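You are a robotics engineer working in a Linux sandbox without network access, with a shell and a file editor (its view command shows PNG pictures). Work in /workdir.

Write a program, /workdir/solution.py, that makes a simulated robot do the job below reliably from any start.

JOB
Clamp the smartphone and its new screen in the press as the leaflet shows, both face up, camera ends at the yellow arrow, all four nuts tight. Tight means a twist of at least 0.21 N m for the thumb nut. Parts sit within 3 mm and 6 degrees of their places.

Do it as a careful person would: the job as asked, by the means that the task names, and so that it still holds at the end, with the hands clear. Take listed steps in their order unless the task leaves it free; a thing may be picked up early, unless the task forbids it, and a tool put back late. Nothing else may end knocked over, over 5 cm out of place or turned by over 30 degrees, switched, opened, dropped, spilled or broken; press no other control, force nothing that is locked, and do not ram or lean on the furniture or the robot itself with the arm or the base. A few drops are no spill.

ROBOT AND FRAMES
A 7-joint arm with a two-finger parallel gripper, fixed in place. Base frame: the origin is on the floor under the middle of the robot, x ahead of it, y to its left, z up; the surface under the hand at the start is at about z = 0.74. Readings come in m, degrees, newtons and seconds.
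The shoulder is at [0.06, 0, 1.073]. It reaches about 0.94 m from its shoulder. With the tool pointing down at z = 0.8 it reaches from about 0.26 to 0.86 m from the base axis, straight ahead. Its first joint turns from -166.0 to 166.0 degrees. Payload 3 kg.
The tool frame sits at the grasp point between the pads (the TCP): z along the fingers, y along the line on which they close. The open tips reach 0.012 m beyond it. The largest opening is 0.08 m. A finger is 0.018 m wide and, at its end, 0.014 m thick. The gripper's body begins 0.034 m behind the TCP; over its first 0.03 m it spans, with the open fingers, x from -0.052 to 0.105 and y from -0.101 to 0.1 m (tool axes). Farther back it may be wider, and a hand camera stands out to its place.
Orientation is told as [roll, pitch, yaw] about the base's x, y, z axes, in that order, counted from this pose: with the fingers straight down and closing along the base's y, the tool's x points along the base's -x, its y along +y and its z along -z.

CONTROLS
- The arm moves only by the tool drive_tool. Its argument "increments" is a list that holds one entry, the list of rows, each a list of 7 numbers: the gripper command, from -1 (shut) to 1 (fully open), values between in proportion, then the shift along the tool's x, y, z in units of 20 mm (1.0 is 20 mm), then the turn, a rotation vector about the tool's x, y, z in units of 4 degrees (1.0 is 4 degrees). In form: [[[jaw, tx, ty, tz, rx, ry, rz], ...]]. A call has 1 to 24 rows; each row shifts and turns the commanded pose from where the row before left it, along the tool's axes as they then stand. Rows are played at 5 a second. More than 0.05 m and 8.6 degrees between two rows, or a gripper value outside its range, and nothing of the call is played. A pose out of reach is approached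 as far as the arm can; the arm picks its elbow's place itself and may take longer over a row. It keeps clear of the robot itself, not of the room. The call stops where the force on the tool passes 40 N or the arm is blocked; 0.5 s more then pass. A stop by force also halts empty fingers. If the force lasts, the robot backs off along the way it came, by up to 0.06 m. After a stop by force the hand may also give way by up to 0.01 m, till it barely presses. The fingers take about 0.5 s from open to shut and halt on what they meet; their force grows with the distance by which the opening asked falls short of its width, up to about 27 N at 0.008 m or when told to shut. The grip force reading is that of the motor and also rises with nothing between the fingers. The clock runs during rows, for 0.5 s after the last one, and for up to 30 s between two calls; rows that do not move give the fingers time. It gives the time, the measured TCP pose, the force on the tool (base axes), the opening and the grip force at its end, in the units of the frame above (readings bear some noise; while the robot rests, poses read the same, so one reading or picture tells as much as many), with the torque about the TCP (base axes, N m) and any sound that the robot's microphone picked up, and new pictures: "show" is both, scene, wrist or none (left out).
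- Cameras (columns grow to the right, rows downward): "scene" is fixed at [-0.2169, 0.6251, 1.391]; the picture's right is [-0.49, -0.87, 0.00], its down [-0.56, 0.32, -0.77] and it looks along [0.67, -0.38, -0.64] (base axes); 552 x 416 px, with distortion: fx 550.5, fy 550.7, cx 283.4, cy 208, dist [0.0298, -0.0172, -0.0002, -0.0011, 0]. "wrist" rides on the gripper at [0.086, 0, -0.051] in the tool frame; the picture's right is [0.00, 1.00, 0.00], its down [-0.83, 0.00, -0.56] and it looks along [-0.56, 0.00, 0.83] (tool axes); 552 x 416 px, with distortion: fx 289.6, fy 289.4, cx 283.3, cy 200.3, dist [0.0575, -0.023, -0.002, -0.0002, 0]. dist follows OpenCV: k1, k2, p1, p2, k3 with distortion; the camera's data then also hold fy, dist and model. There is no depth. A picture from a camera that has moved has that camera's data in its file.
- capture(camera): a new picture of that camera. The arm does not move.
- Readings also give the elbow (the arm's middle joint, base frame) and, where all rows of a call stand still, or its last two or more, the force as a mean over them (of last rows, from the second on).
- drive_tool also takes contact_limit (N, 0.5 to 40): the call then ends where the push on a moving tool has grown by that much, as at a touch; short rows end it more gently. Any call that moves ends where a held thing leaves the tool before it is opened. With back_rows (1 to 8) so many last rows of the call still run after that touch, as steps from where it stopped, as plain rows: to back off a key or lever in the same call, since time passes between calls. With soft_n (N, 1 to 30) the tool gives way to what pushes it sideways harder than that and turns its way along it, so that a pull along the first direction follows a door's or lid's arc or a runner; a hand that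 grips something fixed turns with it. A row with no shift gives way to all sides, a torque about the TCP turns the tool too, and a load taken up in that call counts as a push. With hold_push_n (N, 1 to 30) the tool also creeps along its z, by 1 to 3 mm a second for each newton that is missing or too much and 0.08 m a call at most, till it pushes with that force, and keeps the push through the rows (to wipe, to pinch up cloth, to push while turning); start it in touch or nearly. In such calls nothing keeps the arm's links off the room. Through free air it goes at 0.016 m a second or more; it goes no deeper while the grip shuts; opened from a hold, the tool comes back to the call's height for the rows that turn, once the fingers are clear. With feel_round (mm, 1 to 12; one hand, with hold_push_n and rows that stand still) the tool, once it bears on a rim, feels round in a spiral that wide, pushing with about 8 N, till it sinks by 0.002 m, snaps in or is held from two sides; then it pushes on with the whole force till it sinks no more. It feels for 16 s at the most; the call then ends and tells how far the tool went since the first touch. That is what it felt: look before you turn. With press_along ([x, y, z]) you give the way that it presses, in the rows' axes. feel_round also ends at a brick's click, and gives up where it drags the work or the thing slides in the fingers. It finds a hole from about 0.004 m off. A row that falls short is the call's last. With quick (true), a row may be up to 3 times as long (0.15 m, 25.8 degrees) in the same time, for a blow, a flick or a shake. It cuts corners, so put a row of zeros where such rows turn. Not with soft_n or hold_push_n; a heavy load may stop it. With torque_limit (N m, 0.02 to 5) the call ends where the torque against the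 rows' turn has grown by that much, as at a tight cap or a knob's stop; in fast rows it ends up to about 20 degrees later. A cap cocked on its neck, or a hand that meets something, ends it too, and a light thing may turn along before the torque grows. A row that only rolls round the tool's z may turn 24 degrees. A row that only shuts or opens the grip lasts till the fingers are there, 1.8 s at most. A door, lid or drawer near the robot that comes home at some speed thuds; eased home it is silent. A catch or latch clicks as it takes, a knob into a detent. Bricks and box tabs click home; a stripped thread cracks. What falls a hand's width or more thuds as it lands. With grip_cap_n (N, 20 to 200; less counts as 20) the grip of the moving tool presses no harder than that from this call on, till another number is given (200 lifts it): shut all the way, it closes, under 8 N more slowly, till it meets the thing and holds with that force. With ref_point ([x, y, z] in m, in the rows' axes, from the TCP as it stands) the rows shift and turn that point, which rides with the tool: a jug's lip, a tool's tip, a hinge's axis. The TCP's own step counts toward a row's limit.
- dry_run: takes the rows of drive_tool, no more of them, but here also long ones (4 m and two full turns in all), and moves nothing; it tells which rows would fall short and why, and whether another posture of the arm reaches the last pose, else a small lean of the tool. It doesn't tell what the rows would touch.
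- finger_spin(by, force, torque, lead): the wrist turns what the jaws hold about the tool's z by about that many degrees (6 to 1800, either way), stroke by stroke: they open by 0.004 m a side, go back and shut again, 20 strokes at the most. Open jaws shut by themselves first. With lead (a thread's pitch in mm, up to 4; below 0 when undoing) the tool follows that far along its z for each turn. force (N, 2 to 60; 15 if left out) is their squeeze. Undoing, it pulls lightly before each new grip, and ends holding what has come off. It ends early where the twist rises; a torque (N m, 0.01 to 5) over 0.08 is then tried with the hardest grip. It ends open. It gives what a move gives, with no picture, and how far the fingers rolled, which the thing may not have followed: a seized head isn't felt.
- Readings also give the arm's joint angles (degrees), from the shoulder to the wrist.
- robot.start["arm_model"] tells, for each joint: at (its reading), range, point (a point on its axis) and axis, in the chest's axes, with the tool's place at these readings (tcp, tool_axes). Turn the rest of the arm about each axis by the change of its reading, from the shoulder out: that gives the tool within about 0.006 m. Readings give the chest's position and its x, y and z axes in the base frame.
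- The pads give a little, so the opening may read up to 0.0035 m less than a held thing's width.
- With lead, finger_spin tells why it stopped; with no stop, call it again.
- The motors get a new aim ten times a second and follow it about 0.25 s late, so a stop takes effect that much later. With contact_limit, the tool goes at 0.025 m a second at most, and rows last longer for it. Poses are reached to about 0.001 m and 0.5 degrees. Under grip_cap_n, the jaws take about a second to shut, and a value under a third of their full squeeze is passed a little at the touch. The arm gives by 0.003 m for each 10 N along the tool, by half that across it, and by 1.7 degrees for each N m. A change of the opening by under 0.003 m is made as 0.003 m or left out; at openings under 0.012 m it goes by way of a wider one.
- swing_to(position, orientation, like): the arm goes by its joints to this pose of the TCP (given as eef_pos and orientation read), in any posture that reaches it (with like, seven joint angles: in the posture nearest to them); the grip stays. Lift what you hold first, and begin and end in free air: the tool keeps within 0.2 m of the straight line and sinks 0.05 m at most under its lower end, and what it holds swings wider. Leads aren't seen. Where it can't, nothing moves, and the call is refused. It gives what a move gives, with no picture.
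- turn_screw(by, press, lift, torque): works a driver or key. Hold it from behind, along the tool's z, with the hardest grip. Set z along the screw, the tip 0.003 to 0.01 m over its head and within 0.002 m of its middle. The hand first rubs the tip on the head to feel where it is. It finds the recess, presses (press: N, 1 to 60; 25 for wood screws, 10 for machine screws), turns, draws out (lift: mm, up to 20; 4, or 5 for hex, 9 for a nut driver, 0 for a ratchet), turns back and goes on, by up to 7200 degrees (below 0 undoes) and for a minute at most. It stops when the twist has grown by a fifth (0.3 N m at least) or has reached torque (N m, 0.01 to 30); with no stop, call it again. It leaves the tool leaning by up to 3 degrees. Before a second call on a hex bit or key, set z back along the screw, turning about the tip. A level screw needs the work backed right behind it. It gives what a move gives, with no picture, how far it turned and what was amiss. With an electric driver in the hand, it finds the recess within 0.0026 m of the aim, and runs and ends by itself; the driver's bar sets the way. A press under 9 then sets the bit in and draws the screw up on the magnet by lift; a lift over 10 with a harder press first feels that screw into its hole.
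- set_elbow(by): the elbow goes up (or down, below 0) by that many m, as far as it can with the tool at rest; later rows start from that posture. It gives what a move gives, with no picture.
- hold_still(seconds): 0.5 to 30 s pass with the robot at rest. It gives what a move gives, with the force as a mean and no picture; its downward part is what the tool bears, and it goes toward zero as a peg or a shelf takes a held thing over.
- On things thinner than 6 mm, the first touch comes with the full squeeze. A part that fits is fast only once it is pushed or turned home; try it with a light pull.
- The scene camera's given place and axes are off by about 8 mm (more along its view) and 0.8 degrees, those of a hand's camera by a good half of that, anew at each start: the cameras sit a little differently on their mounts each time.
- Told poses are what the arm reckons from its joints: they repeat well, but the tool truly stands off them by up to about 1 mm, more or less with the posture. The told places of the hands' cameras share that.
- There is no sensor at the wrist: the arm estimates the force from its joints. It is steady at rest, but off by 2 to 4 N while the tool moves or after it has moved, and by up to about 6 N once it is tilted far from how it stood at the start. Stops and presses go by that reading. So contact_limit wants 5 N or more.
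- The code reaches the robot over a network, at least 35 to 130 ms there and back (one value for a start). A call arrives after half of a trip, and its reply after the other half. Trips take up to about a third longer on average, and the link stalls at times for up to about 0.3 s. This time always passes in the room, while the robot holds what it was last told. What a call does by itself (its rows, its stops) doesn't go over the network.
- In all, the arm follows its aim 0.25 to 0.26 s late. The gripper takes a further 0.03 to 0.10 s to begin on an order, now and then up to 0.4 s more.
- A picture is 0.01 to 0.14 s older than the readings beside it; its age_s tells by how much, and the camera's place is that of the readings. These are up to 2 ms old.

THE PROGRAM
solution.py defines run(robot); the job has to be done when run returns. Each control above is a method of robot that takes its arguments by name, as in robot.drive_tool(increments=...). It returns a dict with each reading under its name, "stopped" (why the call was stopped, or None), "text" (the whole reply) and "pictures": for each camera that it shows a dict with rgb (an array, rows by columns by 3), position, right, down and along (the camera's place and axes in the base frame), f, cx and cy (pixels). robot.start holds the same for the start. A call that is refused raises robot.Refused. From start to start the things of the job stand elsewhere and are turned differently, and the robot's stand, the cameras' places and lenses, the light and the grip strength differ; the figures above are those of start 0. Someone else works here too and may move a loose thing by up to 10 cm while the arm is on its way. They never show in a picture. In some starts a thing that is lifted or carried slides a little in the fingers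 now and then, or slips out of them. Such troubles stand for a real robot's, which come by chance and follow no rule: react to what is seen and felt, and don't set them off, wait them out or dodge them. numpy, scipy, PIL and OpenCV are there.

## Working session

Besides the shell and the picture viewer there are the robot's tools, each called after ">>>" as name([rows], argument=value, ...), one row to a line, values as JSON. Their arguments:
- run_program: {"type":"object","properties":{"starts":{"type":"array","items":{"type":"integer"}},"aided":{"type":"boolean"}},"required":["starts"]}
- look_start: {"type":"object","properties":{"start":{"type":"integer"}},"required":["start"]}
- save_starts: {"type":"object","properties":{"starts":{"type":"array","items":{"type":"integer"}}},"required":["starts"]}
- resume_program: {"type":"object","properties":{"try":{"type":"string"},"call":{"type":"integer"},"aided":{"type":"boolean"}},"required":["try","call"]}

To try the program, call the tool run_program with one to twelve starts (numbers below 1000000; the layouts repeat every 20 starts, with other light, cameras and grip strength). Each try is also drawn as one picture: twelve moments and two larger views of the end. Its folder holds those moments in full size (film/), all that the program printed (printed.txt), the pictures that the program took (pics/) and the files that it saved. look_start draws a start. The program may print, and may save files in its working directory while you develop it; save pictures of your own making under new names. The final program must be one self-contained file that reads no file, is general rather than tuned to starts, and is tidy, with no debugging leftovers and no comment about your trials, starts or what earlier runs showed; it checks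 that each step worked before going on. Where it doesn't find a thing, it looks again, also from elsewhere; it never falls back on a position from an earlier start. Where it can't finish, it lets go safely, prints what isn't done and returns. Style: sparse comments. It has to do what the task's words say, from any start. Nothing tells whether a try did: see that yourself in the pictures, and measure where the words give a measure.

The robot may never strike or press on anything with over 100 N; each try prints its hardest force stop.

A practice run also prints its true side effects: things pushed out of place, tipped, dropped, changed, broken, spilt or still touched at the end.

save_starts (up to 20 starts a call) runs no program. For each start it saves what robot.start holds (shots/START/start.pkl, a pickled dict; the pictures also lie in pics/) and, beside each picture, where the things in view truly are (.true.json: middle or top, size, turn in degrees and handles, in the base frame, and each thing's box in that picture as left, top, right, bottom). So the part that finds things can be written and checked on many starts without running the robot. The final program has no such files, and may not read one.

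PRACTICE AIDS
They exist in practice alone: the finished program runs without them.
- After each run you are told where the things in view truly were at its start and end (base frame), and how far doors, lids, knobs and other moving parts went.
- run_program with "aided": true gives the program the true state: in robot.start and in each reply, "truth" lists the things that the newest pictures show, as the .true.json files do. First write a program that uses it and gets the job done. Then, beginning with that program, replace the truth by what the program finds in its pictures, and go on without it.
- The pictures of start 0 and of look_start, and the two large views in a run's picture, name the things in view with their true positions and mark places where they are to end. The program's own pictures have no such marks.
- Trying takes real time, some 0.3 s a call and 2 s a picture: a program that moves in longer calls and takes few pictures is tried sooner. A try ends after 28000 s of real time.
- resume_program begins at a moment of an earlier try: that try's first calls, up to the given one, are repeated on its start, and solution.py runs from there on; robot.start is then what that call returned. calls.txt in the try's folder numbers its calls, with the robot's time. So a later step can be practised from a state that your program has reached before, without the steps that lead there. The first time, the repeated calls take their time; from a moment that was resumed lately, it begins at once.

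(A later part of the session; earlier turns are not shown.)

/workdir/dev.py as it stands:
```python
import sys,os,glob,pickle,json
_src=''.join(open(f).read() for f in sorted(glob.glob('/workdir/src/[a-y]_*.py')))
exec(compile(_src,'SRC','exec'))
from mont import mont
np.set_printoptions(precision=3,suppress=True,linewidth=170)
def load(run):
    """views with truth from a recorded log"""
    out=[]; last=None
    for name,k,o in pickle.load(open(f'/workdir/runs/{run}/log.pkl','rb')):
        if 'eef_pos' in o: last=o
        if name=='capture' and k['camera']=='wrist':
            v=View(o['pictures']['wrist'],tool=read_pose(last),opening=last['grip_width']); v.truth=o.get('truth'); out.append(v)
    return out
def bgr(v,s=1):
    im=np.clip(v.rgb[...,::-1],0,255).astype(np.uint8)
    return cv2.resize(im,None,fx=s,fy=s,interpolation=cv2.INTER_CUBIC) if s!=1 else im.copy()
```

View /workdir/m170b.png

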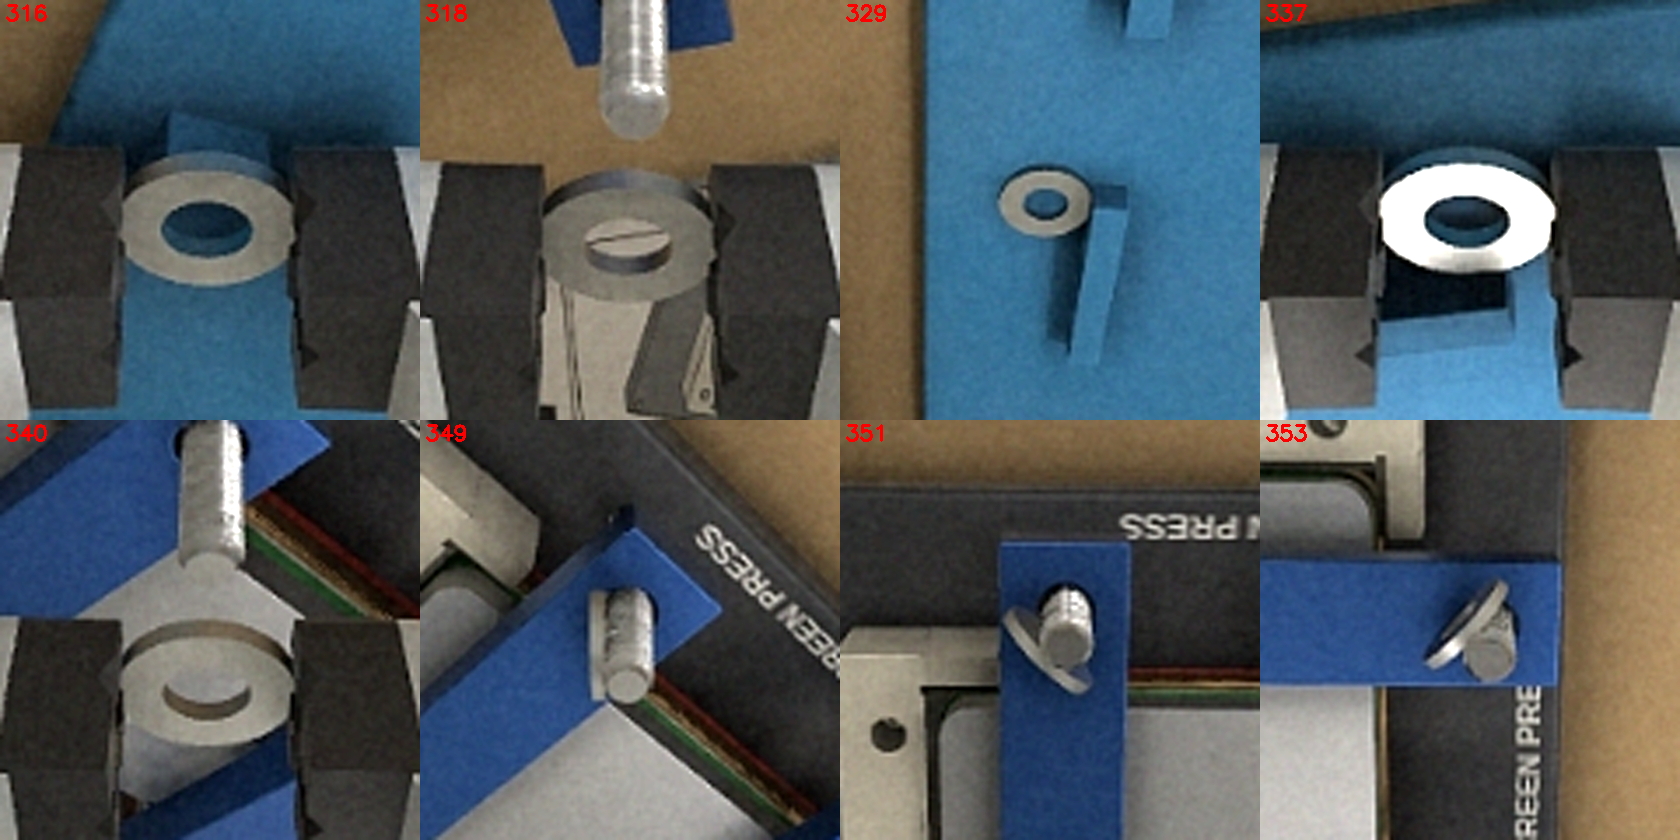

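```bash
cd /workdir && cat src/c_vision.py; grep -n "washer" -A8 src/b_models.py | head -60; cat off.py rec.sh build.sh src/x_dev.py x_dev.py x_quick.py 2>/dev/null
```

```text
# ---------------------------------------------------------------- seeing

class View:
    """One picture with its camera; mount is the correction of the told camera pose, in camera axes."""

    def __init__(self, picture, mount=np.eye(4), tool=None, opening=0.08, tint=1.0):
        u, _, vt = np.linalg.svd(np.array([picture["right"], picture["down"], picture["along"]], float).T)
        self.told = pose(picture["position"], rot=u @ vt)
        self.focal = np.array([picture["f"], picture.get("fy", picture["f"])])
        self.centre = np.array([picture["cx"], picture["cy"]])
        self.dist = np.array(picture.get("dist", np.zeros(5)), float)
        self.rgb = cv2.GaussianBlur(np.float32(picture["rgb"] / tint), (0, 0), 0.5)
        self.size = np.array(self.rgb.shape[1::-1])
        self.tool, self.opening = tool, opening  # DEV
        self.blockers = [] if tool is None else [(tool, box) for box in finger_boxes(opening)]
        self.remount(mount)

    def remount(self, mount):
        self.camera = self.told @ mount
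        self.eye = self.camera[:3, 3]

    def project(self, points):
        q = (points - self.eye) @ self.camera[:3, :3]
        depth = np.maximum(q[..., 2], 1e-3)
        x, y = np.clip(q[..., 0] / depth, -1.5, 1.5), np.clip(q[..., 1] / depth, -1.2, 1.2)
        k1, k2, p1, p2, k3 = self.dist
        r = x * x + y * y
        g = 1 + r * (k1 + r * (k2 + r * k3))
        return np.stack([x * g + 2 * p1 * x * y + p2 * (r + 2 * x * x),
                         y * g + p1 * (r + 2 * y * y) + 2 * p2 * x * y], -1) * self.focal + self.centre

    def on_level(self, pixel, z):
        K = np.array([[self.focal[0], 0, self.centre[0]], [0, self.focal[1], self.centre[1]], [0, 0, 1]])
        xy = cv2.undistortPoints(np.array(pixel, float).reshape(1, 1, 2), K, self.dist).ravel()
        ray = self.camera[:3, :3] @ np.r_[xy, 1]
        return self.eye + ray * (z - self.eye[2]) / ray[2]

    def sample(self, pixels, image=None):
        image = self.rgb if image is None else image
        grid = pixels.reshape(-1, pixels.shape[-2], 2).astype(np.float32)
        values = cv2.remap(image, grid, None, cv2.INTER_LINEAR, borderMode=cv2.BORDER_REPLICATE)
        return values.reshape(pixels.shape[:-1] + image.shape[2:])

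    def colours(self, points):
        return self.sample(self.project(points))

    def shows(self, points, blockers=(), margin=3):
        """Which points lie in the picture with nothing in front of them."""
        pixels = self.project(points)
        seen = ((pixels > margin) & (pixels < self.size - 1 - margin)).all(-1)
        for T, box in [*self.blockers, *blockers]:
            start = (self.eye - T[:3, 3]) @ T[:3, :3]
            ray = (points - self.eye) @ T[:3, :3] + 1e-12
            a, b = (box[0] - start) / ray, (box[1] - start) / ray
            enter, leave = np.minimum(a, b).max(-1), np.maximum(a, b).min(-1)
            seen &= ~((enter < leave) & (enter < 0.995) & (leave > 0))
        return seen


def finger_boxes(opening):
    half = opening / 2 / MM
    boxes = []
    for y0, y1, z0, z1, x in ((-1, 15, -10, 13.5, 10.5), (4, 22, -22, -6, 12), (8, 30, -45, -18, 13)):
        for side in (1, -1):
            ys = sorted([side * (half + y0), side * (half + y1)])
            boxes.append(np.array([[-x, ys[0], z0], [x, ys[1], z1]]) * MM)
    return boxes


def solids(shape, T, grow=0.0):
    return [(T, box + [[-grow], [grow]]) for box in shape.boxes]


class EdgeMatch:
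    """The visible edge points of a shape in one view, and the picture's edges across each of them."""

    def __init__(self, view, shape, T, reach, blockers=()):
        e = shape.edges
        points = apply(T, e[:, :3])
        towards = view.eye - points
        facing = (e[:, 9:12] @ T[:3, :3].T * towards).sum(1) / norm(towards)
        self.index = np.flatnonzero((facing > 0.12) & view.shows(points, [*solids(shape, T, -0.3 * MM), *blockers]))
        self.view, e, points = view, e[self.index], points[self.index]
        self.local, self.pixels = e[:, :3], view.project(points)
        along = view.project(points + e[:, 3:6] @ T[:3, :3].T * MM) - self.pixels
        along /= norm(along)[:, None]
        out = view.project(points + e[:, 6:9] @ T[:3, :3].T * MM) - self.pixels
        self.normal = along[:, ::-1] * [1, -1]
        self.normal *= np.sign((self.normal * out).sum(1))[:, None]
        self.found, self.strength = np.zeros((len(e), 1)), np.zeros((len(e), 1))
        if not len(e):
            return
        s = np.arange(-reach - 1, reach + 1.01, 0.5)
        line = self.pixels[:, None] + self.normal[:, None] * s[:, None]
        profile = sum(view.sample(line + t * along[:, None]) for t in (-1, 0, 1)) / 3
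        drop = (profile[:, :-2] - profile[:, 2:]) / (profile[:, 1:-1].mean(-1, keepdims=True) + 50)
        g = np.where(e[:, 12:13] == 0, norm(drop) / np.sqrt(3), np.maximum(drop.mean(-1) * e[:, 12:13], 0))
        before, here, after = g[:, :-2], g[:, 1:-1], g[:, 2:]
        peak = (here > before) & (here >= after)
        # A sharpened picture rings beside each strong edge.
        peak &= here > 0.3 * cv2.dilate(g, np.ones((1, 11)))[:, 1:-1]
        self.found = s[2:-2] + 0.25 * (before - after) / np.minimum(before - 2 * here + after, -1e-6) * peak
        self.strength = peak * np.clip((here - 0.012) / 0.05, 0, 1)

    def moved(self, points):
        return ((self.view.project(points) - self.pixels) * self.normal).sum(-1)

    def nearest(self, points, width):
        """For each point, how far off the likeliest edge lies (pixels), and its weight."""
        gaps = self.found - self.moved(points)[:, None]
        weights = self.strength * np.exp(-0.5 * (gaps / width) ** 2)
        rows, best = np.arange(len(gaps)), weights.argmax(1)
        return gaps[rows, best], weights[rows, best]

    def slopes(self, T):
        base = self.moved(apply(T, self.local))
        return np.stack([self.moved(apply(nudged(T, d * 1e-5), self.local)) - base for d in np.eye(6)], 1) / 1e-5


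class Fit:
    """The pose that lays a shape's edges on those of some views, starting from guess (known to within spread)."""

    def __init__(self, shape, guess, views, spread, blockers=(), reach=6):
        self.shape, self.views = shape, views
        T, prior = guess, np.diag(spread ** -2.0)
        for width in (w for w in (8, 6, 4, 2.8, 2, 1.4, 1, 0.7) if w <= 0.7 * reach):
            matches = [EdgeMatch(v, shape, T, max(3, 1.6 * width), blockers) for v in views]
            slopes = np.vstack([m.slopes(T) for m in matches])
            noise = max(0.8, width)
            for _ in range(3):
                gaps, weights = np.hstack([m.nearest(apply(T, m.local), width) for m in matches])
                self.information = slopes.T * weights @ slopes / noise ** 2
                pull = slopes.T @ (weights * gaps) / noise ** 2 - prior @ offset(T, guess)
                T = nudged(T, np.linalg.solve(self.information + prior, pull))
        self.pose, self.shown, supports = T, 0.0, []
        for m in matches:
            top = shape.edges[m.index, 13] > 0
            self.shown = max(self.shown, min(1, top.sum() / shape.edges[:, 13].sum() / (1 if shape.flat else 0.4)))
            if top.sum() > 8:
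                weights, sides = m.nearest(apply(T, m.local), 1.0)[1][top], shape.edges[m.index[top], 14].astype(int)
                # Short sides count nearly as much as long ones, so a shape that has slid along itself scores low.
                supports.append(np.average(weights, weights=np.bincount(sides)[sides] ** -0.7))
        self.support = min(supports, default=0.0)
        self.paint = max(paint_match(shape, T, v, blockers) for v in views)
        self.relative = inv(views[0].camera) @ T

    @property
    def good(self):
        return self.support > 0.55 and self.paint > 0.6
    def __repr__(self):  # DEV
        return f"<{np.round(self.pose[:3, 3] * 1e3, 1)} yaw {yaw_of(self.pose):.1f} tilt {tilt_of(self.pose):.1f} sup {self.support:.2f} shown {self.shown:.2f} paint {self.paint:.2f}>"  # DEV


def paint_match(shape, T, view, blockers=()):
    shares = []
    for paint, patch in shape.patches.items():
        points = apply(T, patch)
        points = points[view.shows(points, blockers)]
        if len(points) >= 4:
            shares.append(painted(paint, view.colours(points)).mean())
    return min(shares, default=0.0)


def plan_view(view, frame, half, cell, blockers=()):
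    """The picture laid onto the xy plane of frame, and which of its cells are in sight."""
    xs, ys = (np.arange(-round(h / cell), round(h / cell) + 1) * cell for h in half)
    points = apply(frame, np.stack([*np.meshgrid(xs, ys), np.zeros((len(ys), len(xs)))], -1))
    pixel = norm(frame[:3, 3] - view.eye) / view.focal[0]
    image = cv2.GaussianBlur(view.rgb, (0, 0), 0.45 * cell / pixel) if cell > 1.3 * pixel else view.rgb
    coarse = view.shows(points[::3, ::3], blockers, 1).astype(np.uint8)
    seen = np.repeat(np.repeat(coarse, 3, 0), 3, 1)[:len(ys), :len(xs)] > 0
    return view.sample(view.project(points), image), seen


def search_by_gold(shape, view, level, half, blockers):
    level = raised(level, -shape.height / 2)
    image, seen = plan_view(view, level, np.add(half, 0.02), 2 * MM, blockers)
    gold = np.float32(painted("gold", image) & seen)
    lump = cv2.GaussianBlur(gold, (0, 0), 3) - cv2.GaussianBlur(gold, (0, 0), 9)
    for cell in np.argwhere((lump > 0.3) & (lump == cv2.dilate(lump, np.ones((13, 13)))))[:8]:
        xy = (cell - (np.array(lump.shape) - 1) / 2)[::-1] * 2 * MM
        fits = [Fit(shape, level @ pose([*xy, -shape.height / 2], yaw), [view], sigmas(4, 2, 2, 15), blockers)
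                for yaw in range(0, 360, 30)]
        yield max(fits, key=lambda f: f.support).pose


def search(shape, view, level, half, blockers=(), most=4):
    """Likely poses of a shape whose top lies in the xy plane of level, within half of its origin."""
    if not shape.flat:
        return list(search_by_gold(shape, view, level, half, blockers))
    cell = max(1.0 * MM, shape.radius / 40)
    r = int(shape.radius / cell) + 2
    image, seen = plan_view(view, level, np.add(half, r * cell), cell, blockers)
    image = cv2.GaussianBlur(image, (0, 0), 0.7)
    gx, gy = (cv2.Sobel(image, -1, *d) / (8 * (image.mean(-1, keepdims=True) + 50)) for d in ((1, 0), (0, 1)))
    field = np.dstack([(gx * gx - gy * gy).mean(-1), (2 * gx * gy).mean(-1)])
    field *= (seen / ((gx * gx + gy * gy).mean(-1) + 0.025 ** 2))[..., None]
    edges = shape.edges[(shape.edges[:, 13] > 0) & (np.abs(shape.edges[:, 2] - shape.face) < 2 * MM)]
    turns = np.arange(0, max(shape.period, 1), 5 if shape.radius < 0.05 else 4)
    scores = []
    for turn in turns:
        at = np.round(apply(pose(yaw=turn), edges[:, :3])[:, :2] / cell).astype(int) + r
        angle = 2 * (np.arctan2(edges[:, 7], edges[:, 6]) + np.radians(turn))
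        template = np.zeros((2 * r + 1, 2 * r + 1, 2), np.float32)
        np.add.at(template, (at[:, 1], at[:, 0]), np.c_[np.cos(angle), np.sin(angle)] / len(edges))
        scores.append(cv2.matchTemplate(field.astype(np.float32), template, cv2.TM_CCORR))
    best, which = np.max(scores, 0), np.argmax(scores, 0)
    rows, cols = np.nonzero((best > 0.3) & (best == cv2.dilate(best, np.ones((7, 7)))))
    found = []
    for k in np.argsort(-best[rows, cols])[:60]:
        xy = (np.array([cols[k], rows[k]]) - (np.array(best.shape[::-1]) - 1) / 2) * cell
        for flip in (0, 180) if shape.period == 360 else (0,):
            T = level @ pose([*xy, -shape.face], turns[which[rows[k], cols[k]]] + flip)
            if paint_match(shape, T, view, blockers) > 0.5:
                found.append(T)
        if len(found) >= most:
            break
    return found


def best_fit(shape, guess, view, blockers, spread, reach):
    """A fit that starts from a part lying as guessed, and from leaning ones if that is poor."""
    fit = Fit(shape, guess, [view], spread, blockers, reach)
    if not 0.3 < fit.support < 0.85 or fit.paint < 0.5:
        return fit
    top = apply(guess, [0, 0, shape.face])
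    leans = [spin(heading(a) * np.radians(7 if shape.period else 22)) for a in range(0, 360, 60)]
    others = [Fit(shape, pose(top + R @ (guess[:3, 3] - top), rot=R @ guess[:3, :3]), [view],
                  np.maximum(spread, sigmas(5, 5, 10, 5)), blockers, reach) for R in leans]
    other = max(others, key=lambda f: f.support)
    return other if other.support > fit.support + 0.08 else fit


def off_sight(fit, point):
    """How far a point lies from the line of sight through a fit."""
    eye = fit.views[0].eye
    ray = middle(fit.shape, fit.pose) - eye
    return norm(np.cross(point - eye, ray)) / norm(ray)


def distinct(fits, apart):
    kept = []
    for fit in sorted(fits, key=lambda f: -f.support * np.sqrt(f.shown)):
        if fit.good and all(off_sight(fit, middle(k.shape, k.pose)) > apart for k in kept):
            kept.append(fit)
    return kept


def middle(shape, T):
    return apply(T, [*(shape.outline.min(0) + shape.outline.max(0)) / 2, shape.height / 2])


def calibrate(fits, press):
    """The camera's true seat on the hand and the press's pose, from sightings of the press."""
    sightings = []
    for fit in fits:
        view = fit.views[0]
        cover = np.linalg.inv(fit.information + np.eye(6)) + np.diag(sigmas(0.3, 0.3, 0.05, 0.05) ** 2)
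        sightings.append((view.told, fit.relative, np.linalg.inv(np.linalg.cholesky(cover))))

    def unpack(x):
        return nudged(np.eye(4), x[:6]), pose(x[6:9], np.degrees(x[9]))

    def errors(x):
        mount, T = unpack(x)
        return np.concatenate([white @ offset(told @ mount @ relative, T) for told, relative, white in sightings]
                              + [x[:6] / sigmas(3, 5, 0.5, 0.5)])

    start = np.r_[np.zeros(6), press[:3, 3], np.radians(yaw_of(press))]
    return unpack(least_squares(errors, start, x_scale=1e-3, loss="soft_l1", f_scale=2).x)

199:    "washer": ring_shape(0, 2, 9.15, 4.25, "pale"),
200-    "nut": ring_shape(4.7, 14, 14.1, 4.05, "gold"),
201-    "fence on its ears": fallen_fence_shape(False),
202-    "fence on its back": fallen_fence_shape(True),
203-    "bar on its edge": fallen_bar_shape(),
204-    "nut on its head": overturned_nut_shape(),
205-    "nut on its rim": rolling_nut_shape(),
206-}
207-KINDS = {shape: kind for kind, shape in SHAPES.items()}
# offline bench from a run's own pictures
from dev import *
import dev, time
dev.log=lambda *a:None
class FakeArm(Arm):
    def __init__(s): s.shoulder=np.array([.06,0,1.073]); s.aim=tool_pose([.5,.3,1],45); s.opening=.08; s.jaw=-1; s.reply={'joint angles':[0]*7}
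class Run:
    def __init__(s,run):
        s.run=run; s.tint=1.0; s.L,s.F=pickle.load(open(f'/workdir/runs/{run}/log.pkl','rb'))
        s.caps=[i for i,(n,k,o) in enumerate(s.L) if n=='capture' and k['camera']=='wrist']
        s.files=sorted(glob.glob(f'/workdir/runs/{run}/pics/*_wrist.png'),key=lambda f:int(os.path.basename(f).split('_')[0]))[1:]
        f=next(f for f in s.F if f[1]=='found'); s.mount=np.eye(4); s.mount=inv(s.view(f[4][0][0]).told)@f[4][0][1]
        cal=[f for f in s.F if f[1]=='cal']; s.first=cal[-1][0]
        fits=[]
        for f in cal:
            v=s.view(f[4][0][0]); fits.append(Fit(PRESS,cal[-1][3],[v],sigmas(4,5,.6,1),reach=9))
        _,s.press=calibrate([f for f in fits if f.good],cal[-1][3])
        g=np.median(np.vstack([f.views[0].colours(apply(f.pose,PRESS.patches['grey'])) for f in fits]),0); s.tint=g/g[1]/PLATE_COLOUR
    def view(s,i):
        p=dict(s.L[i][2]['pictures']['wrist']); p['rgb']=cv2.imread(s.files[s.caps.index(i)])[...,::-1]
        last=[o for n,k,o in s.L[:i] if 'eef_pos' in o][-1]
        v=View(p,s.mount,read_pose(last),last['grip_width'],s.tint); v.truth=s.L[i][2].get('truth'); v.call=i; return v
    def bench(s,after=None,done=0,effort=0):
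        J=Job.__new__(Job); J.arm=FakeArm(); J.seats=leaflet_steps(); J.press=s.press; J.planner=True if after else None; J.loose=[];J.bumps=[];J.ghosts=[];J.released=np.eye(4)
        for x in J.seats[:done]: x.done=True
        c=[i for i in s.caps if i>(after or s.first)]; it=iter(c[:1]*(int(s.run[:3])<=20)+c); J.look_over=J.look_from=lambda *a,**k:s.view(next(it))
        J.rests=[]; J.views=[]; J.survey(J.seats[done].kind if after else None,effort); return J
def terrain_picture(J,view=None):
    T=J.planner.terrain
    im=cv2.applyColorMap(np.clip(np.sqrt(T.heights/.25)*255,0,255).astype(np.uint8),cv2.COLORMAP_BONE)[::-1][130:720,100:1100]
    ims=[im]
    if view is not None: ims.append(plan_view(view,T.frame,T.HALF*MM,MM)[0][::-1,:,::-1][130:720,100:1100].astype(np.uint8))
    mont(ims,'/workdir/v/a.png',1,0.75)
def plan_all(J):
    for seat in J.seats:
        if seat.done: continue
        t=time.time()
        try: part,g=J.choose(seat)
        except Trouble as e: print('  ',e); seat.done=True; continue
        at=(apply(inv(J.press),part.pose[:3,3])*1e3).round()
        if not g:
            J.set_apart(part); P=J.planner.shove(part,seat); print('   ',seat.kind,'no grip',at,None if P is None else (apply(inv(J.press),P[-1,:3,3])*1e3).round(),round(time.time()-t,1))
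        elif g.cost>2.5 or time.time()-t>2: print('   ',seat.kind,at,f'cost {g.cost:.1f} open {g.opening*1e3:.0f} bite {g.bite*1e3:.1f}',((g.pose@[0,0,TIPS,1])[:3]*1e3).round(),Rotation.from_matrix((g.pose@DOWN)[:3,:3]).as_euler('yxz',True).round(),(apply(inv(J.press),g.target[:3,3])*1e3).round(),round(time.time()-t,1))
        if seat.kind in SHEETS: J.rests.append(part.pose)
        J.loose.remove(part); seat.done=True
if __name__=='__main__':
    for run in sys.argv[1:]:
        R=Run(run); J=R.bench(); print(run,len(J.loose)); terrain_picture(J,R.view([i for i in R.caps if i>R.first][0])); plan_all(J)
#!/bin/bash
# rec.sh RUN call done count
cd /workdir; python3 mkres.py $1 $2; echo "_DONE, _COUNT = $3, $4" >> x_state.py; ./build.sh x_dev.py x_state.py x_res.py ${5:-x_rec.py}
#!/bin/bash
# build.sh [extra files]: concatenates the sources
cd /workdir; cat src/[a-y]_*.py "$@" > solution.py; python3 -m py_compile solution.py


import pickle as _pk, time as _time, traceback as _tb
np.set_printoptions(precision=2, suppress=True, linewidth=170)
_LOG, _FITS, _OUT = [], [], open("dev.txt", "w")


class Rec:
    def __init__(s, robot):
        s.r, s.start, s.Refused = robot, robot.start, robot.Refused
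        _LOG.append(("start", {}, s.strip(robot.start)))

    def strip(s, o):
        return {k: ({c: {a: b for a, b in p.items() if a != "rgb"} for c, p in v.items()} if k == "pictures" else v) for k, v in o.items()}

    def __getattr__(s, name):
        f = getattr(s.r, name)

        def call(**k):
            t = _time.time(); o = f(**k)
            _LOG.append((name, k, dict(s.strip(o), real=_time.time() - t)))
            return o
        return call


_look = Arm.look
def _look2(s):
    v = _look(s); v.call = len(_LOG) - 1; return v
Arm.look = _look2


def log(*a):
    for x in a:
        if isinstance(x, Fit):
            name = next((k for k, v in SHAPES.items() if v is x.shape), "press")
            _FITS.append((len(_LOG) - 1, a[0], name, x.pose, [(v.call, v.camera, v.tool, v.opening) for v in x.views]))
    print(len(_LOG) - 1, *[round(float(x), 4) if isinstance(x, (float, np.floating)) else x for x in a], file=_OUT, flush=True)


def run(robot):
    t = _time.time()
    try:
        dev_main(Rec(robot))
    except Exception:
        log(_tb.format_exc()); print(_tb.format_exc()[-600:])
    _pk.dump((_LOG, _FITS), open("log.pkl", "wb"))
    print("troubles:", [l.split(" ", 2)[::2] for l in (x.strip()[:60] for x in open("dev.txt")) if " TROUBLE " in l][:8])
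    print("calls", len(_LOG), "real", round(_time.time() - t), "robot", [o["time"] for n, k, o in _LOG if "time" in o][-1])


def dev_main(robot):
    Job(robot).run()


def dev_main(robot):
    Job.tighten = lambda s: 0
    Job.spin_nut = lambda s, *a: True
    Job(robot).run()
```

```bash
cd /workdir && cat > solution.py <<'E'
def run(robot):
    print(robot.start["text"][:900])
    r = robot.capture(camera="wrist")
    for t in r.get("truth", []):
        if "washer" in str(t) or "stud" in str(t): print(str(t)[:260])
E
cat mkres.py x_res.py x_rec.py; grep -h -B1 -A3 "felt" runs/05[123]*/dev.txt | head -60
```

```text
from dev import *
L,F=pickle.load(open(f'/workdir/runs/{sys.argv[1]}/log.pkl','rb'))
f=next(f for f in F if f[1]=='found'); c=f[4][0][0]; p=dict(L[c][2]['pictures']['wrist'],rgb=np.zeros((4,4,3)))
mount=inv(View(p).told)@f[4][0][1]
Ps=[f[3] for f in F if f[1]=='press']; P=pose(np.mean([T[:3,3] for T in Ps],0),np.mean([yaw_of(T) for T in Ps]))
st=[l for l in open(f'/workdir/runs/{sys.argv[1]}/dev.txt') if ' tint ' in l]; tint=eval(st[-1].split(' tint ')[1]) if st else [1,1,1]
R={}
for f in F:
    if f[1]=='look' and len(f[4])==2 and f[2] in SHEETS and f[0]<int(sys.argv[2]): R.setdefault(f[2],f[3])
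open('x_state.py','w').write(f"\n\n_STATE = np.array({P.tolist()}), np.array({mount.tolist()}), np.array({tint})\n_RESTS = {[T.tolist() for T in R.values()]}\n")
H=[f for f in F if f[1]=='held' and f[0]<=int(sys.argv[2])]
if H:
    h=H[-1]; now=read_pose([o for n,k,o in L[:int(sys.argv[2])+1] if 'eef_pos' in o][-1])
    open('x_state.py','a').write(f"_REL = np.array({(now@inv(h[4][0][2])@h[3]).tolist()})\n")


def resumed(robot, done=0):
    """a Job that goes on from a moment of an earlier try"""
    J = Job(robot)
    J.arm.jaw = J.arm.opening / 0.04 - 1
    J.arm.open_to(max(J.arm.opening, 0.03)); J.arm.go(raised(J.arm.aim, 0.15)); J.arm.open_to(0.08)
    for s in J.seats[:done]: s.done = True
    J.press, J.arm.mount, J.arm.tint = _STATE; J.rests += [levelled(np.array(T)) for T in globals().get("_RESTS", [])]
    return J


def truth(J, kind, T):
    ts = [t for c in ("wrist", "scene") for t in J.robot.capture(camera=c)["truth"] if kind in t["name"]]
    t = min(ts, key=lambda t: norm(t["centre"] - T[:3, 3]))
    return (apply(inv(J.press), t["centre"]) * 1e3).round(), round(t["yaw"] - yaw_of(J.press)), t["tilt"]


def dev_main(robot):
    J = resumed(robot, _DONE)
    seat = J.seats[_DONE]; J.released = globals().get("_REL", np.eye(4))
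    J.recover(seat.kind)
    try:
        for seat in J.seats[_DONE:_DONE + _COUNT]:
            log("installed", J.install(seat)); print(truth(J, seat.kind.split()[-1], J.press @ seat.pose))
    except Trouble as t: print("gave up", t)
238 set 0.007 [-0.04  0.37  7.    3.13  1.53  2.4 ] True
239 felt stopped in row 5: it sank and bears again, or is held from two sides; the commanded pose is now the measured one [ -0.74   0.27  -2.3   30.06 -30.77  -6.41]
240 set again -0.0022 0.0213
243 seated <[402.7 397.8 781.4] yaw -45.9 tilt 0.3 sup 0.64 shown 0.87 paint 1.00> [ -0.23   0.24  -0.8   -4.08  -3.35 -10.44]
245 look <[ 49.2 474.8 753.7] yaw -45.4 tilt 0.6 sup 0.98 shown 1.00 paint 1.00> washer
--
374 set 0.0182 [-0.34  0.9  18.21  1.49  2.05  3.89] True
375 felt stopped in row 5: it sank and bears again, or is held from two sides; the commanded pose is now the measured one [ 1.56 -0.    5.31 -0.97 -2.22  0.13]
377 set again 0.0053 0.0265
380 seated <[438.  363.8 799.2] yaw -44.9 tilt 0.7 sup 0.85 shown 1.00 paint 1.00> [-0.37  0.2   6.25  8.13  8.73  0.03]
--
312 set 0.0204 [-0.17 -0.12 20.37  1.41  0.92 -1.22] True
313 felt stopped in row 5: it sank and bears again, or is held from two sides; the commanded pose is now the measured one [ -0.07   1.48   2.27  -3.32 -10.49 -23.89]
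314 set again 0.0029 0.0161
317 seated <[473.  327.  792.8] yaw -45.1 tilt 0.7 sup 0.80 shown 0.60 paint 1.00> [-1.   -0.21  1.32  7.85 -8.88 -0.  ]
319 look <[527.5 153.1 744.5] yaw -45.1 tilt 1.0 sup 0.94 shown 1.00 paint 1.00> nut
--
402 set 0.0179 [-0.93 -0.57 17.95  1.92 -1.4  -1.64] True
403 felt stopped in row 5: it sank and bears again, or is held from two sides; the commanded pose is now the measured one [ 1.67  0.13  5.25 -0.99 -4.   -3.4 ]
405 set again 0.0052 0.0267
408 seated <[473.4 327.3 800.1] yaw -45.1 tilt 1.0 sup 0.90 shown 1.00 paint 1.00> [-0.52  0.18  6.59 16.24  7.61  0.03]
--
277 set 0.0215 [ 0.44  0.62 21.51 -4.65  0.12 -2.05] True
278 felt stopped in row 5: it sank and bears again, or is held from two sides; the commanded pose is now the measured one [  0.14   0.52   1.41 -11.14   4.46  -2.07]
279 set again 0.0037 0.0162
282 seated <[615.3 399.5 791.5] yaw -45.0 tilt 0.7 sup 0.95 shown 0.54 paint 1.00> [  0.37   0.48   0.27 -10.76  -5.51  -0.01]
284 look <[185.9 439.4 751.6] yaw -45.0 tilt 0.1 sup 0.99 shown 1.00 paint 1.00> washer
--
313 set 0.022 [ 0.48  0.3  21.99 -2.95 -1.54  1.67] True
314 felt stopped in row 5: it sank and bears again, or is held from two sides; the commanded pose is now the measured one [-0.82 -1.1   2.49 15.89 -2.72  3.76]
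315 set again 0.0043 0.0162
318 seated <[544.8 328.2 791.5] yaw -45.0 tilt 0.2 sup 1.00 shown 0.52 paint 1.00> [ 0.67 -0.13  0.24 -2.64  2.43  0.  ]
320 look <[633.1 153.8 744.3] yaw -45.0 tilt 0.8 sup 0.99 shown 1.00 paint 1.00> nut
--
298 set 0.0107 [ 0.76  0.4  10.7   6.43 -5.86 -8.31] False
299 felt stopped in row 5: it sank and bears again, or is held from two sides; the commanded pose is now the measured one [1.56 0.1  2.2  0.29 5.29 5.65]
300 set again 0.0041 0.0166
303 seated <[615.5 539.9 790.5] yaw -44.8 tilt 1.8 sup 0.81 shown 0.67 paint 1.00> [  0.34  -0.94  -1.08 -21.42  23.91   0.03]
305 look <[253.3 517.1 752.8] yaw -44.8 tilt 0.2 sup 0.99 shown 1.00 paint 1.00> washer
--
323 set 0.0108 [ 0.29  0.9  10.82 -1.37 -4.91 -1.22] True
324 felt stopped in row 5: it sank and bears again, or is held from two sides; the commanded pose is now the measured one [  1.19   1.3    2.72 -42.15   0.73   6.18]
325 set again 0.0043 0.0163
328 seated <[561.7 593.8 791.9] yaw -44.8 tilt 0.4 sup 0.82 shown 0.62 paint 1.00> [ 0.44 -0.52  0.35 -5.11 -5.71  0.  ]
330 look <[282.8 487.4 752.8] yaw -44.8 tilt 0.3 sup 0.98 shown 1.00 paint 1.00> washer
--
286 set 0.0187 [ 0.41  0.21 18.75  3.63 -1.44 -6.82] True
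287 felt stopped in row 5: it sank and bears again, or is held from two sides; the commanded pose is now the measured one [ -0.49  -1.59   1.45  14.77 -17.47  -6.89]
288 set again 0.0033 0.0162
291 seated <[509.1 292.6 790.9] yaw -45.1 tilt 0.1 sup 0.92 shown 0.65 paint 1.00> [ 0.11 -0.57  0.12 -0.35 -2.08 -0.  ]
293 look <[485.7  53.1 740. ] yaw -45.1 tilt 0.3 sup 0.99 shown 1.00 paint 1.00> nut
--
216 set 0.0025 [-0.02 -0.06  2.48 -4.9  -4.81  6.81] False
217 felt stopped in row 5: it sank and bears again, or is held from two sides; the commanded pose is now the measured one [-0.52  0.64 -0.72 -9.87 -9.71 -5.37]
218 set again -0.0008 0.0216
221 seated <[419.  453.4 780.9] yaw -45.0 tilt 0.2 sup 0.78 shown 0.83 paint 1.00> [-0.36  0.45 -0.41 -0.35 -2.67 -0.34]
221 TROUBLE no bar was found
--
204 set 0.0058 [0.14 0.58 5.81 0.62 4.73 1.75] True
205 felt stopped in row 5: it sank and bears again, or is held from two sides; the commanded pose is now the measured one [ 1.94  0.58 -2.19 -9.2  14.66 -0.02]
```

>>> resume_program(try="054_start170", call=306, aided=true)

```text
start 170: the program ran to its end; ended at 472 s after 1 calls; force stops 0; side effects: sp washer2 is still touched; picture: runs/055_start170/film.png
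truly, at the start (base frame, m): end fence middle [0.31, 0.337, 0.75], turned 126.0 degrees; end fence middle [0.514, 0.209, 0.75], turned -46.0 degrees; red silicone pad middle [0.422, 0.628, 0.753], turned -50.0 degrees; open smartphone middle [0.355, 0.57, 0.754], turned -50.0 degrees; new screen middle [0.287, 0.512, 0.752], turned -50.0 degrees; green foam pad middle [0.737, 0.269, 0.753], turned -46.0 degrees; pressure block middle [0.673, 0.207, 0.755], turned -46.0 degrees; clamp bar middle [0.379, 0.266, 0.745], turned 70.0 degrees; clamp bar middle [0.426, 0.353, 0.745], turned 48.0 degrees; washer middle [0.184, 0.507, 0.752], turned -50.0 degrees; washer middle [0.211, 0.475, 0.752], turned -50.0 degrees; washer middle [0.238, 0.443, 0.752], turned -50.0 degrees; washer middle [0.266, 0.411, 0.752], turned -50.0 degrees; thumb nut middle [0.594, 0.289, 0.747], turned -34.0 degrees; thumb nut middle [0.623, 0.113, 0.751], turned -46.0 degrees; thumb nut middle [0.471, 0.143, 0.747], turned 86.0 degrees
truly, at the end (base frame, m): end fence middle [0.471, 0.473, 0.766], turned 135.0 degrees; end fence middle [0.565, 0.379, 0.766], turned -45.0 degrees; red silicone pad middle [0.517, 0.426, 0.758], turned -45.0 degrees; open smartphone middle [0.517, 0.425, 0.763], turned -45.0 degrees; new screen middle [0.518, 0.427, 0.768], turned -45.0 degrees; green foam pad middle [0.518, 0.426, 0.771], turned -45.0 degrees; pressure block middle [0.517, 0.426, 0.777], turned -45.0 degrees; clamp bar middle [0.545, 0.398, 0.786], turned -45.0 degrees; clamp bar middle [0.491, 0.453, 0.786], turned -45.0 degrees; washer middle [0.455, 0.418, 0.792], turned -79.0 degrees; washer middle [0.58, 0.434, 0.792], turned -80.0 degrees; washer middle [0.509, 0.362, 0.81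], turned -49.0 degrees; washer middle [0.526, 0.488, 0.792], turned -79.0 degrees; thumb nut middle [0.594, 0.289, 0.747], turned -34.0 degrees; thumb nut middle [0.623, 0.113, 0.751], turned -46.0 degrees; thumb nut middle [0.471, 0.143, 0.747], turned 86.0 degrees
time: 472.1
eef_pos: [0.5089, 0.3595, 0.8188]
orientation: [-1.2, -0.1, 89.8]
wrist_force: [-1.0, -1.7, 0.3]
torque: [0.28, 0.06, -0.07]
grip_width: 0.0163
grasp_force: 18.5
joint angles: [38.6, 27.6, 0.2, 122.3, -1.5, 29.1, -49.8]
elbow: [0.2311, 0.137, 1.3149]
joints allow a turn about the tool's z of: [210.0, -200.0]
chest position: [0.0, 0.0, 1.0729]
chest axes: [[1.0, 0.0, 0.0], [0.0, 1.0, 0.0], [0.0, 0.0, 1.0]]
stopped in row 3: the force on the tool changed by as much as was asked; the commanded pose now lies on the row's line, as far along as the tool got
{'name': 'washer', 'centre': [0.455, 0.418, 0.792], 'size': [0.018, 0.017, 0.002], 'yaw': -79.0, 'tilt': 0, 'foot_top_z': [0.791, 0.793]}
{'name': 'washer', 'centre': [0.58, 0.434, 0.792], 'size': [0.018, 0.017, 0.002], 'yaw': -80.0, 'tilt': 0, 'foot_top_z': [0.791, 0.793]}
{'name': 'washer', 'centre': [0.509, 0.362, 0.81], 'size': [0.018, 0.017, 0.002], 'yaw': -49.0, 'tilt': 38, 'foot_top_z': [0.802, 0.818]}
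{'name': 'washer', 'centre': [0.526, 0.488, 0.792], 'size': [0.018, 0.017, 0.002], 'yaw': -79.0, 'tilt': 0, 'foot_top_z': [0.791, 0.793]}
```

>>> resume_program(try="054_start170", call=304, aided=true)

```text
start 170: the program ran to its end; ended at 469 s after 1 calls; force stops 0; side effects: sp washer2 is still touched; picture: runs/056_start170/film.png
truly, at the start (base frame, m): end fence middle [0.31, 0.337, 0.75], turned 126.0 degrees; end fence middle [0.514, 0.209, 0.75], turned -46.0 degrees; red silicone pad middle [0.422, 0.628, 0.753], turned -50.0 degrees; open smartphone middle [0.355, 0.57, 0.754], turned -50.0 degrees; new screen middle [0.287, 0.512, 0.752], turned -50.0 degrees; green foam pad middle [0.737, 0.269, 0.753], turned -46.0 degrees; pressure block middle [0.673, 0.207, 0.755], turned -46.0 degrees; clamp bar middle [0.379, 0.266, 0.745], turned 70.0 degrees; clamp bar middle [0.426, 0.353, 0.745], turned 48.0 degrees; washer middle [0.184, 0.507, 0.752], turned -50.0 degrees; washer middle [0.211, 0.475, 0.752], turned -50.0 degrees; washer middle [0.238, 0.443, 0.752], turned -50.0 degrees; washer middle [0.266, 0.411, 0.752], turned -50.0 degrees; thumb nut middle [0.594, 0.289, 0.747], turned -34.0 degrees; thumb nut middle [0.623, 0.113, 0.751], turned -46.0 degrees; thumb nut middle [0.471, 0.143, 0.747], turned 86.0 degrees
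truly, at the end (base frame, m): end fence middle [0.471, 0.473, 0.766], turned 135.0 degrees; end fence middle [0.565, 0.379, 0.766], turned -45.0 degrees; red silicone pad middle [0.517, 0.426, 0.758], turned -45.0 degrees; open smartphone middle [0.517, 0.425, 0.763], turned -45.0 degrees; new screen middle [0.518, 0.427, 0.768], turned -45.0 degrees; green foam pad middle [0.518, 0.426, 0.771], turned -45.0 degrees; pressure block middle [0.517, 0.426, 0.777], turned -45.0 degrees; clamp bar middle [0.545, 0.398, 0.786], turned -45.0 degrees; clamp bar middle [0.491, 0.453, 0.786], turned -45.0 degrees; washer middle [0.455, 0.418, 0.792], turned -79.0 degrees; washer middle [0.58, 0.434, 0.792], turned -80.0 degrees; washer middle [0.51, 0.362, 0.817], turned -62.0 degrees; washer middle [0.526, 0.488, 0.792], turned -79.0 degrees; thumb nut middle [0.594, 0.289, 0.747], turned -34.0 degrees; thumb nut middle [0.623, 0.113, 0.751], turned -46.0 degrees; thumb nut middle [0.471, 0.143, 0.747], turned 86.0 degrees
time: 469.1
eef_pos: [0.509, 0.3589, 0.8276]
orientation: [-1.1, 0.0, 89.8]
wrist_force: [-1.4, -0.3, -0.4]
torque: [0.13, -0.12, -0.07]
grip_width: 0.0168
grasp_force: 18.4
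joint angles: [38.8, 26.4, -0.1, 122.4, -1.4, 30.3, -49.9]
elbow: [0.2271, 0.134, 1.3189]
joints allow a turn about the tool's z of: [210.0, -200.0]
chest position: [0.0, 0.0, 1.0729]
chest axes: [[1.0, 0.0, 0.0], [0.0, 1.0, 0.0], [0.0, 0.0, 1.0]]
{'name': 'washer', 'centre': [0.455, 0.418, 0.792], 'size': [0.018, 0.017, 0.002], 'yaw': -79.0, 'tilt': 0, 'foot_top_z': [0.791, 0.793]}
{'name': 'washer', 'centre': [0.58, 0.434, 0.792], 'size': [0.018, 0.017, 0.002], 'yaw': -80.0, 'tilt': 0, 'foot_top_z': [0.791, 0.793]}
{'name': 'washer', 'centre': [0.51, 0.362, 0.817], 'size': [0.018, 0.017, 0.002], 'yaw': -62.0, 'tilt': 1, 'foot_top_z': [0.816, 0.819]}
{'name': 'washer', 'centre': [0.526, 0.488, 0.792], 'size': [0.018, 0.017, 0.002], 'yaw': -79.0, 'tilt': 0, 'foot_top_z': [0.791, 0.793]}
```

```bash
cd /workdir && cp final_v1.py solution.py; cat > t60.py <<'E'
import glob,re
import numpy as np
rows=[]
for f in sorted(glob.glob('runs/0[45]*/dev.txt')):
    L=open(f).read().split('\n'); cur=None
    for i,l in enumerate(L):
        w=l.split()
        if len(w)>2 and w[1]=='==': cur=l; held=[]
        if len(w)>2 and w[1]=='held' and cur: held.append(l)
        if len(w)>2 and w[1]=='set' and w[2]!='again' and cur and ('== washer' in cur):
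            gap=float(w[2]); g=[float(x) for x in re.findall(r'-?\d+\.\d*',cur.split('[')[1])]
            nxt=' '.join(x.split()[1] for x in L[i+1:i+7] if x)
            rows.append((f.split('/')[1],w[0],gap,g[2],g[3],g[4:7],'TROUBLE' in nxt,held[-1].split('>')[1]))
print(len(rows))
for name,sel in (('plain',[r for r in rows if r[3]>3.5]),('thin',[r for r in rows if r[3]<=3.5])):
    print(name,len(sel),'hit top',sum(r[2]>0.016 for r in sel),'mid',sum(0.0075<r[2]<=0.016 for r in sel),'trouble',sum(r[6] for r in sel))
for r in rows:
    if r[2]>0.016 or r[6]: print(r)
E
python3 t60.py
```

```text
172
plain 170 hit top 9 mid 4 trouble 2
thin 2 hit top 0 mid 0 trouble 0
('047_start127', '243', 0.021, 5.0, 0.0, [0.0, 0.0, 9.0], False, ' 0.0168 [ 0.11 -0.1   0.12 -3.79  9.63 -0.18]')
('047_start129', '283', 0.0218, 5.0, 0.0, [0.0, 0.0, 9.0], False, ' 0.0166 [-0.43  0.07  0.11  6.25  7.13 -0.04]')
('047_start133', '214', 0.0207, 5.0, 0.0, [0.0, 0.0, 9.0], False, ' 0.0168 [ 0.69  0.01  0.03 -3.18  2.   -0.08]')
('048_start139', '305', 0.0178, 5.0, 0.0, [0.0, 0.0, 9.0], False, ' 0.017 [-0.1  -0.5   0.21  7.24  1.21 -0.06]')
('051_start143', '304', 0.0041, 5.0, 0.0, [0.0, 0.0, 9.0], True, ' 0.0164 [ 0.63  0.53  0.26 -5.59 16.41 -0.37]')
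('052_start151', '312', 0.0204, 5.0, 0.0, [0.0, 0.0, 9.0], False, ' 0.0163 [ 0.12 -0.09 -0.38  9.12  6.62  0.17]')
('052_start155', '277', 0.0215, 5.0, 0.0, [0.0, 0.0, 9.0], False, ' 0.0162 [ 0.15 -0.08  0.16 -2.81 13.87 -0.18]')
('052_start155', '313', 0.022, 5.0, 0.0, [0.0, 0.0, 9.0], False, ' 0.0162 [ 0.66  0.57  0.02 -5.49  6.43 -0.06]')
('052_start160', '286', 0.0187, 5.0, 0.0, [0.0, 0.0, 9.0], False, ' 0.0167 [ 0.94 -0.18  0.19  2.27  5.36  0.01]')
('053_start153', '225', 0.0181, 5.0, 0.0, [0.0, 0.0, 9.0], False, ' 0.017 [ 0.19 -0.04  0.06 -0.01  0.4   0.  ]')
('053_start166', '303', 0.0044, 5.0, 0.0, [0.0, 0.0, 9.0], True, ' 0.0163 [-0.04 -0.21 -0.24  7.44  0.49  0.03]')
```

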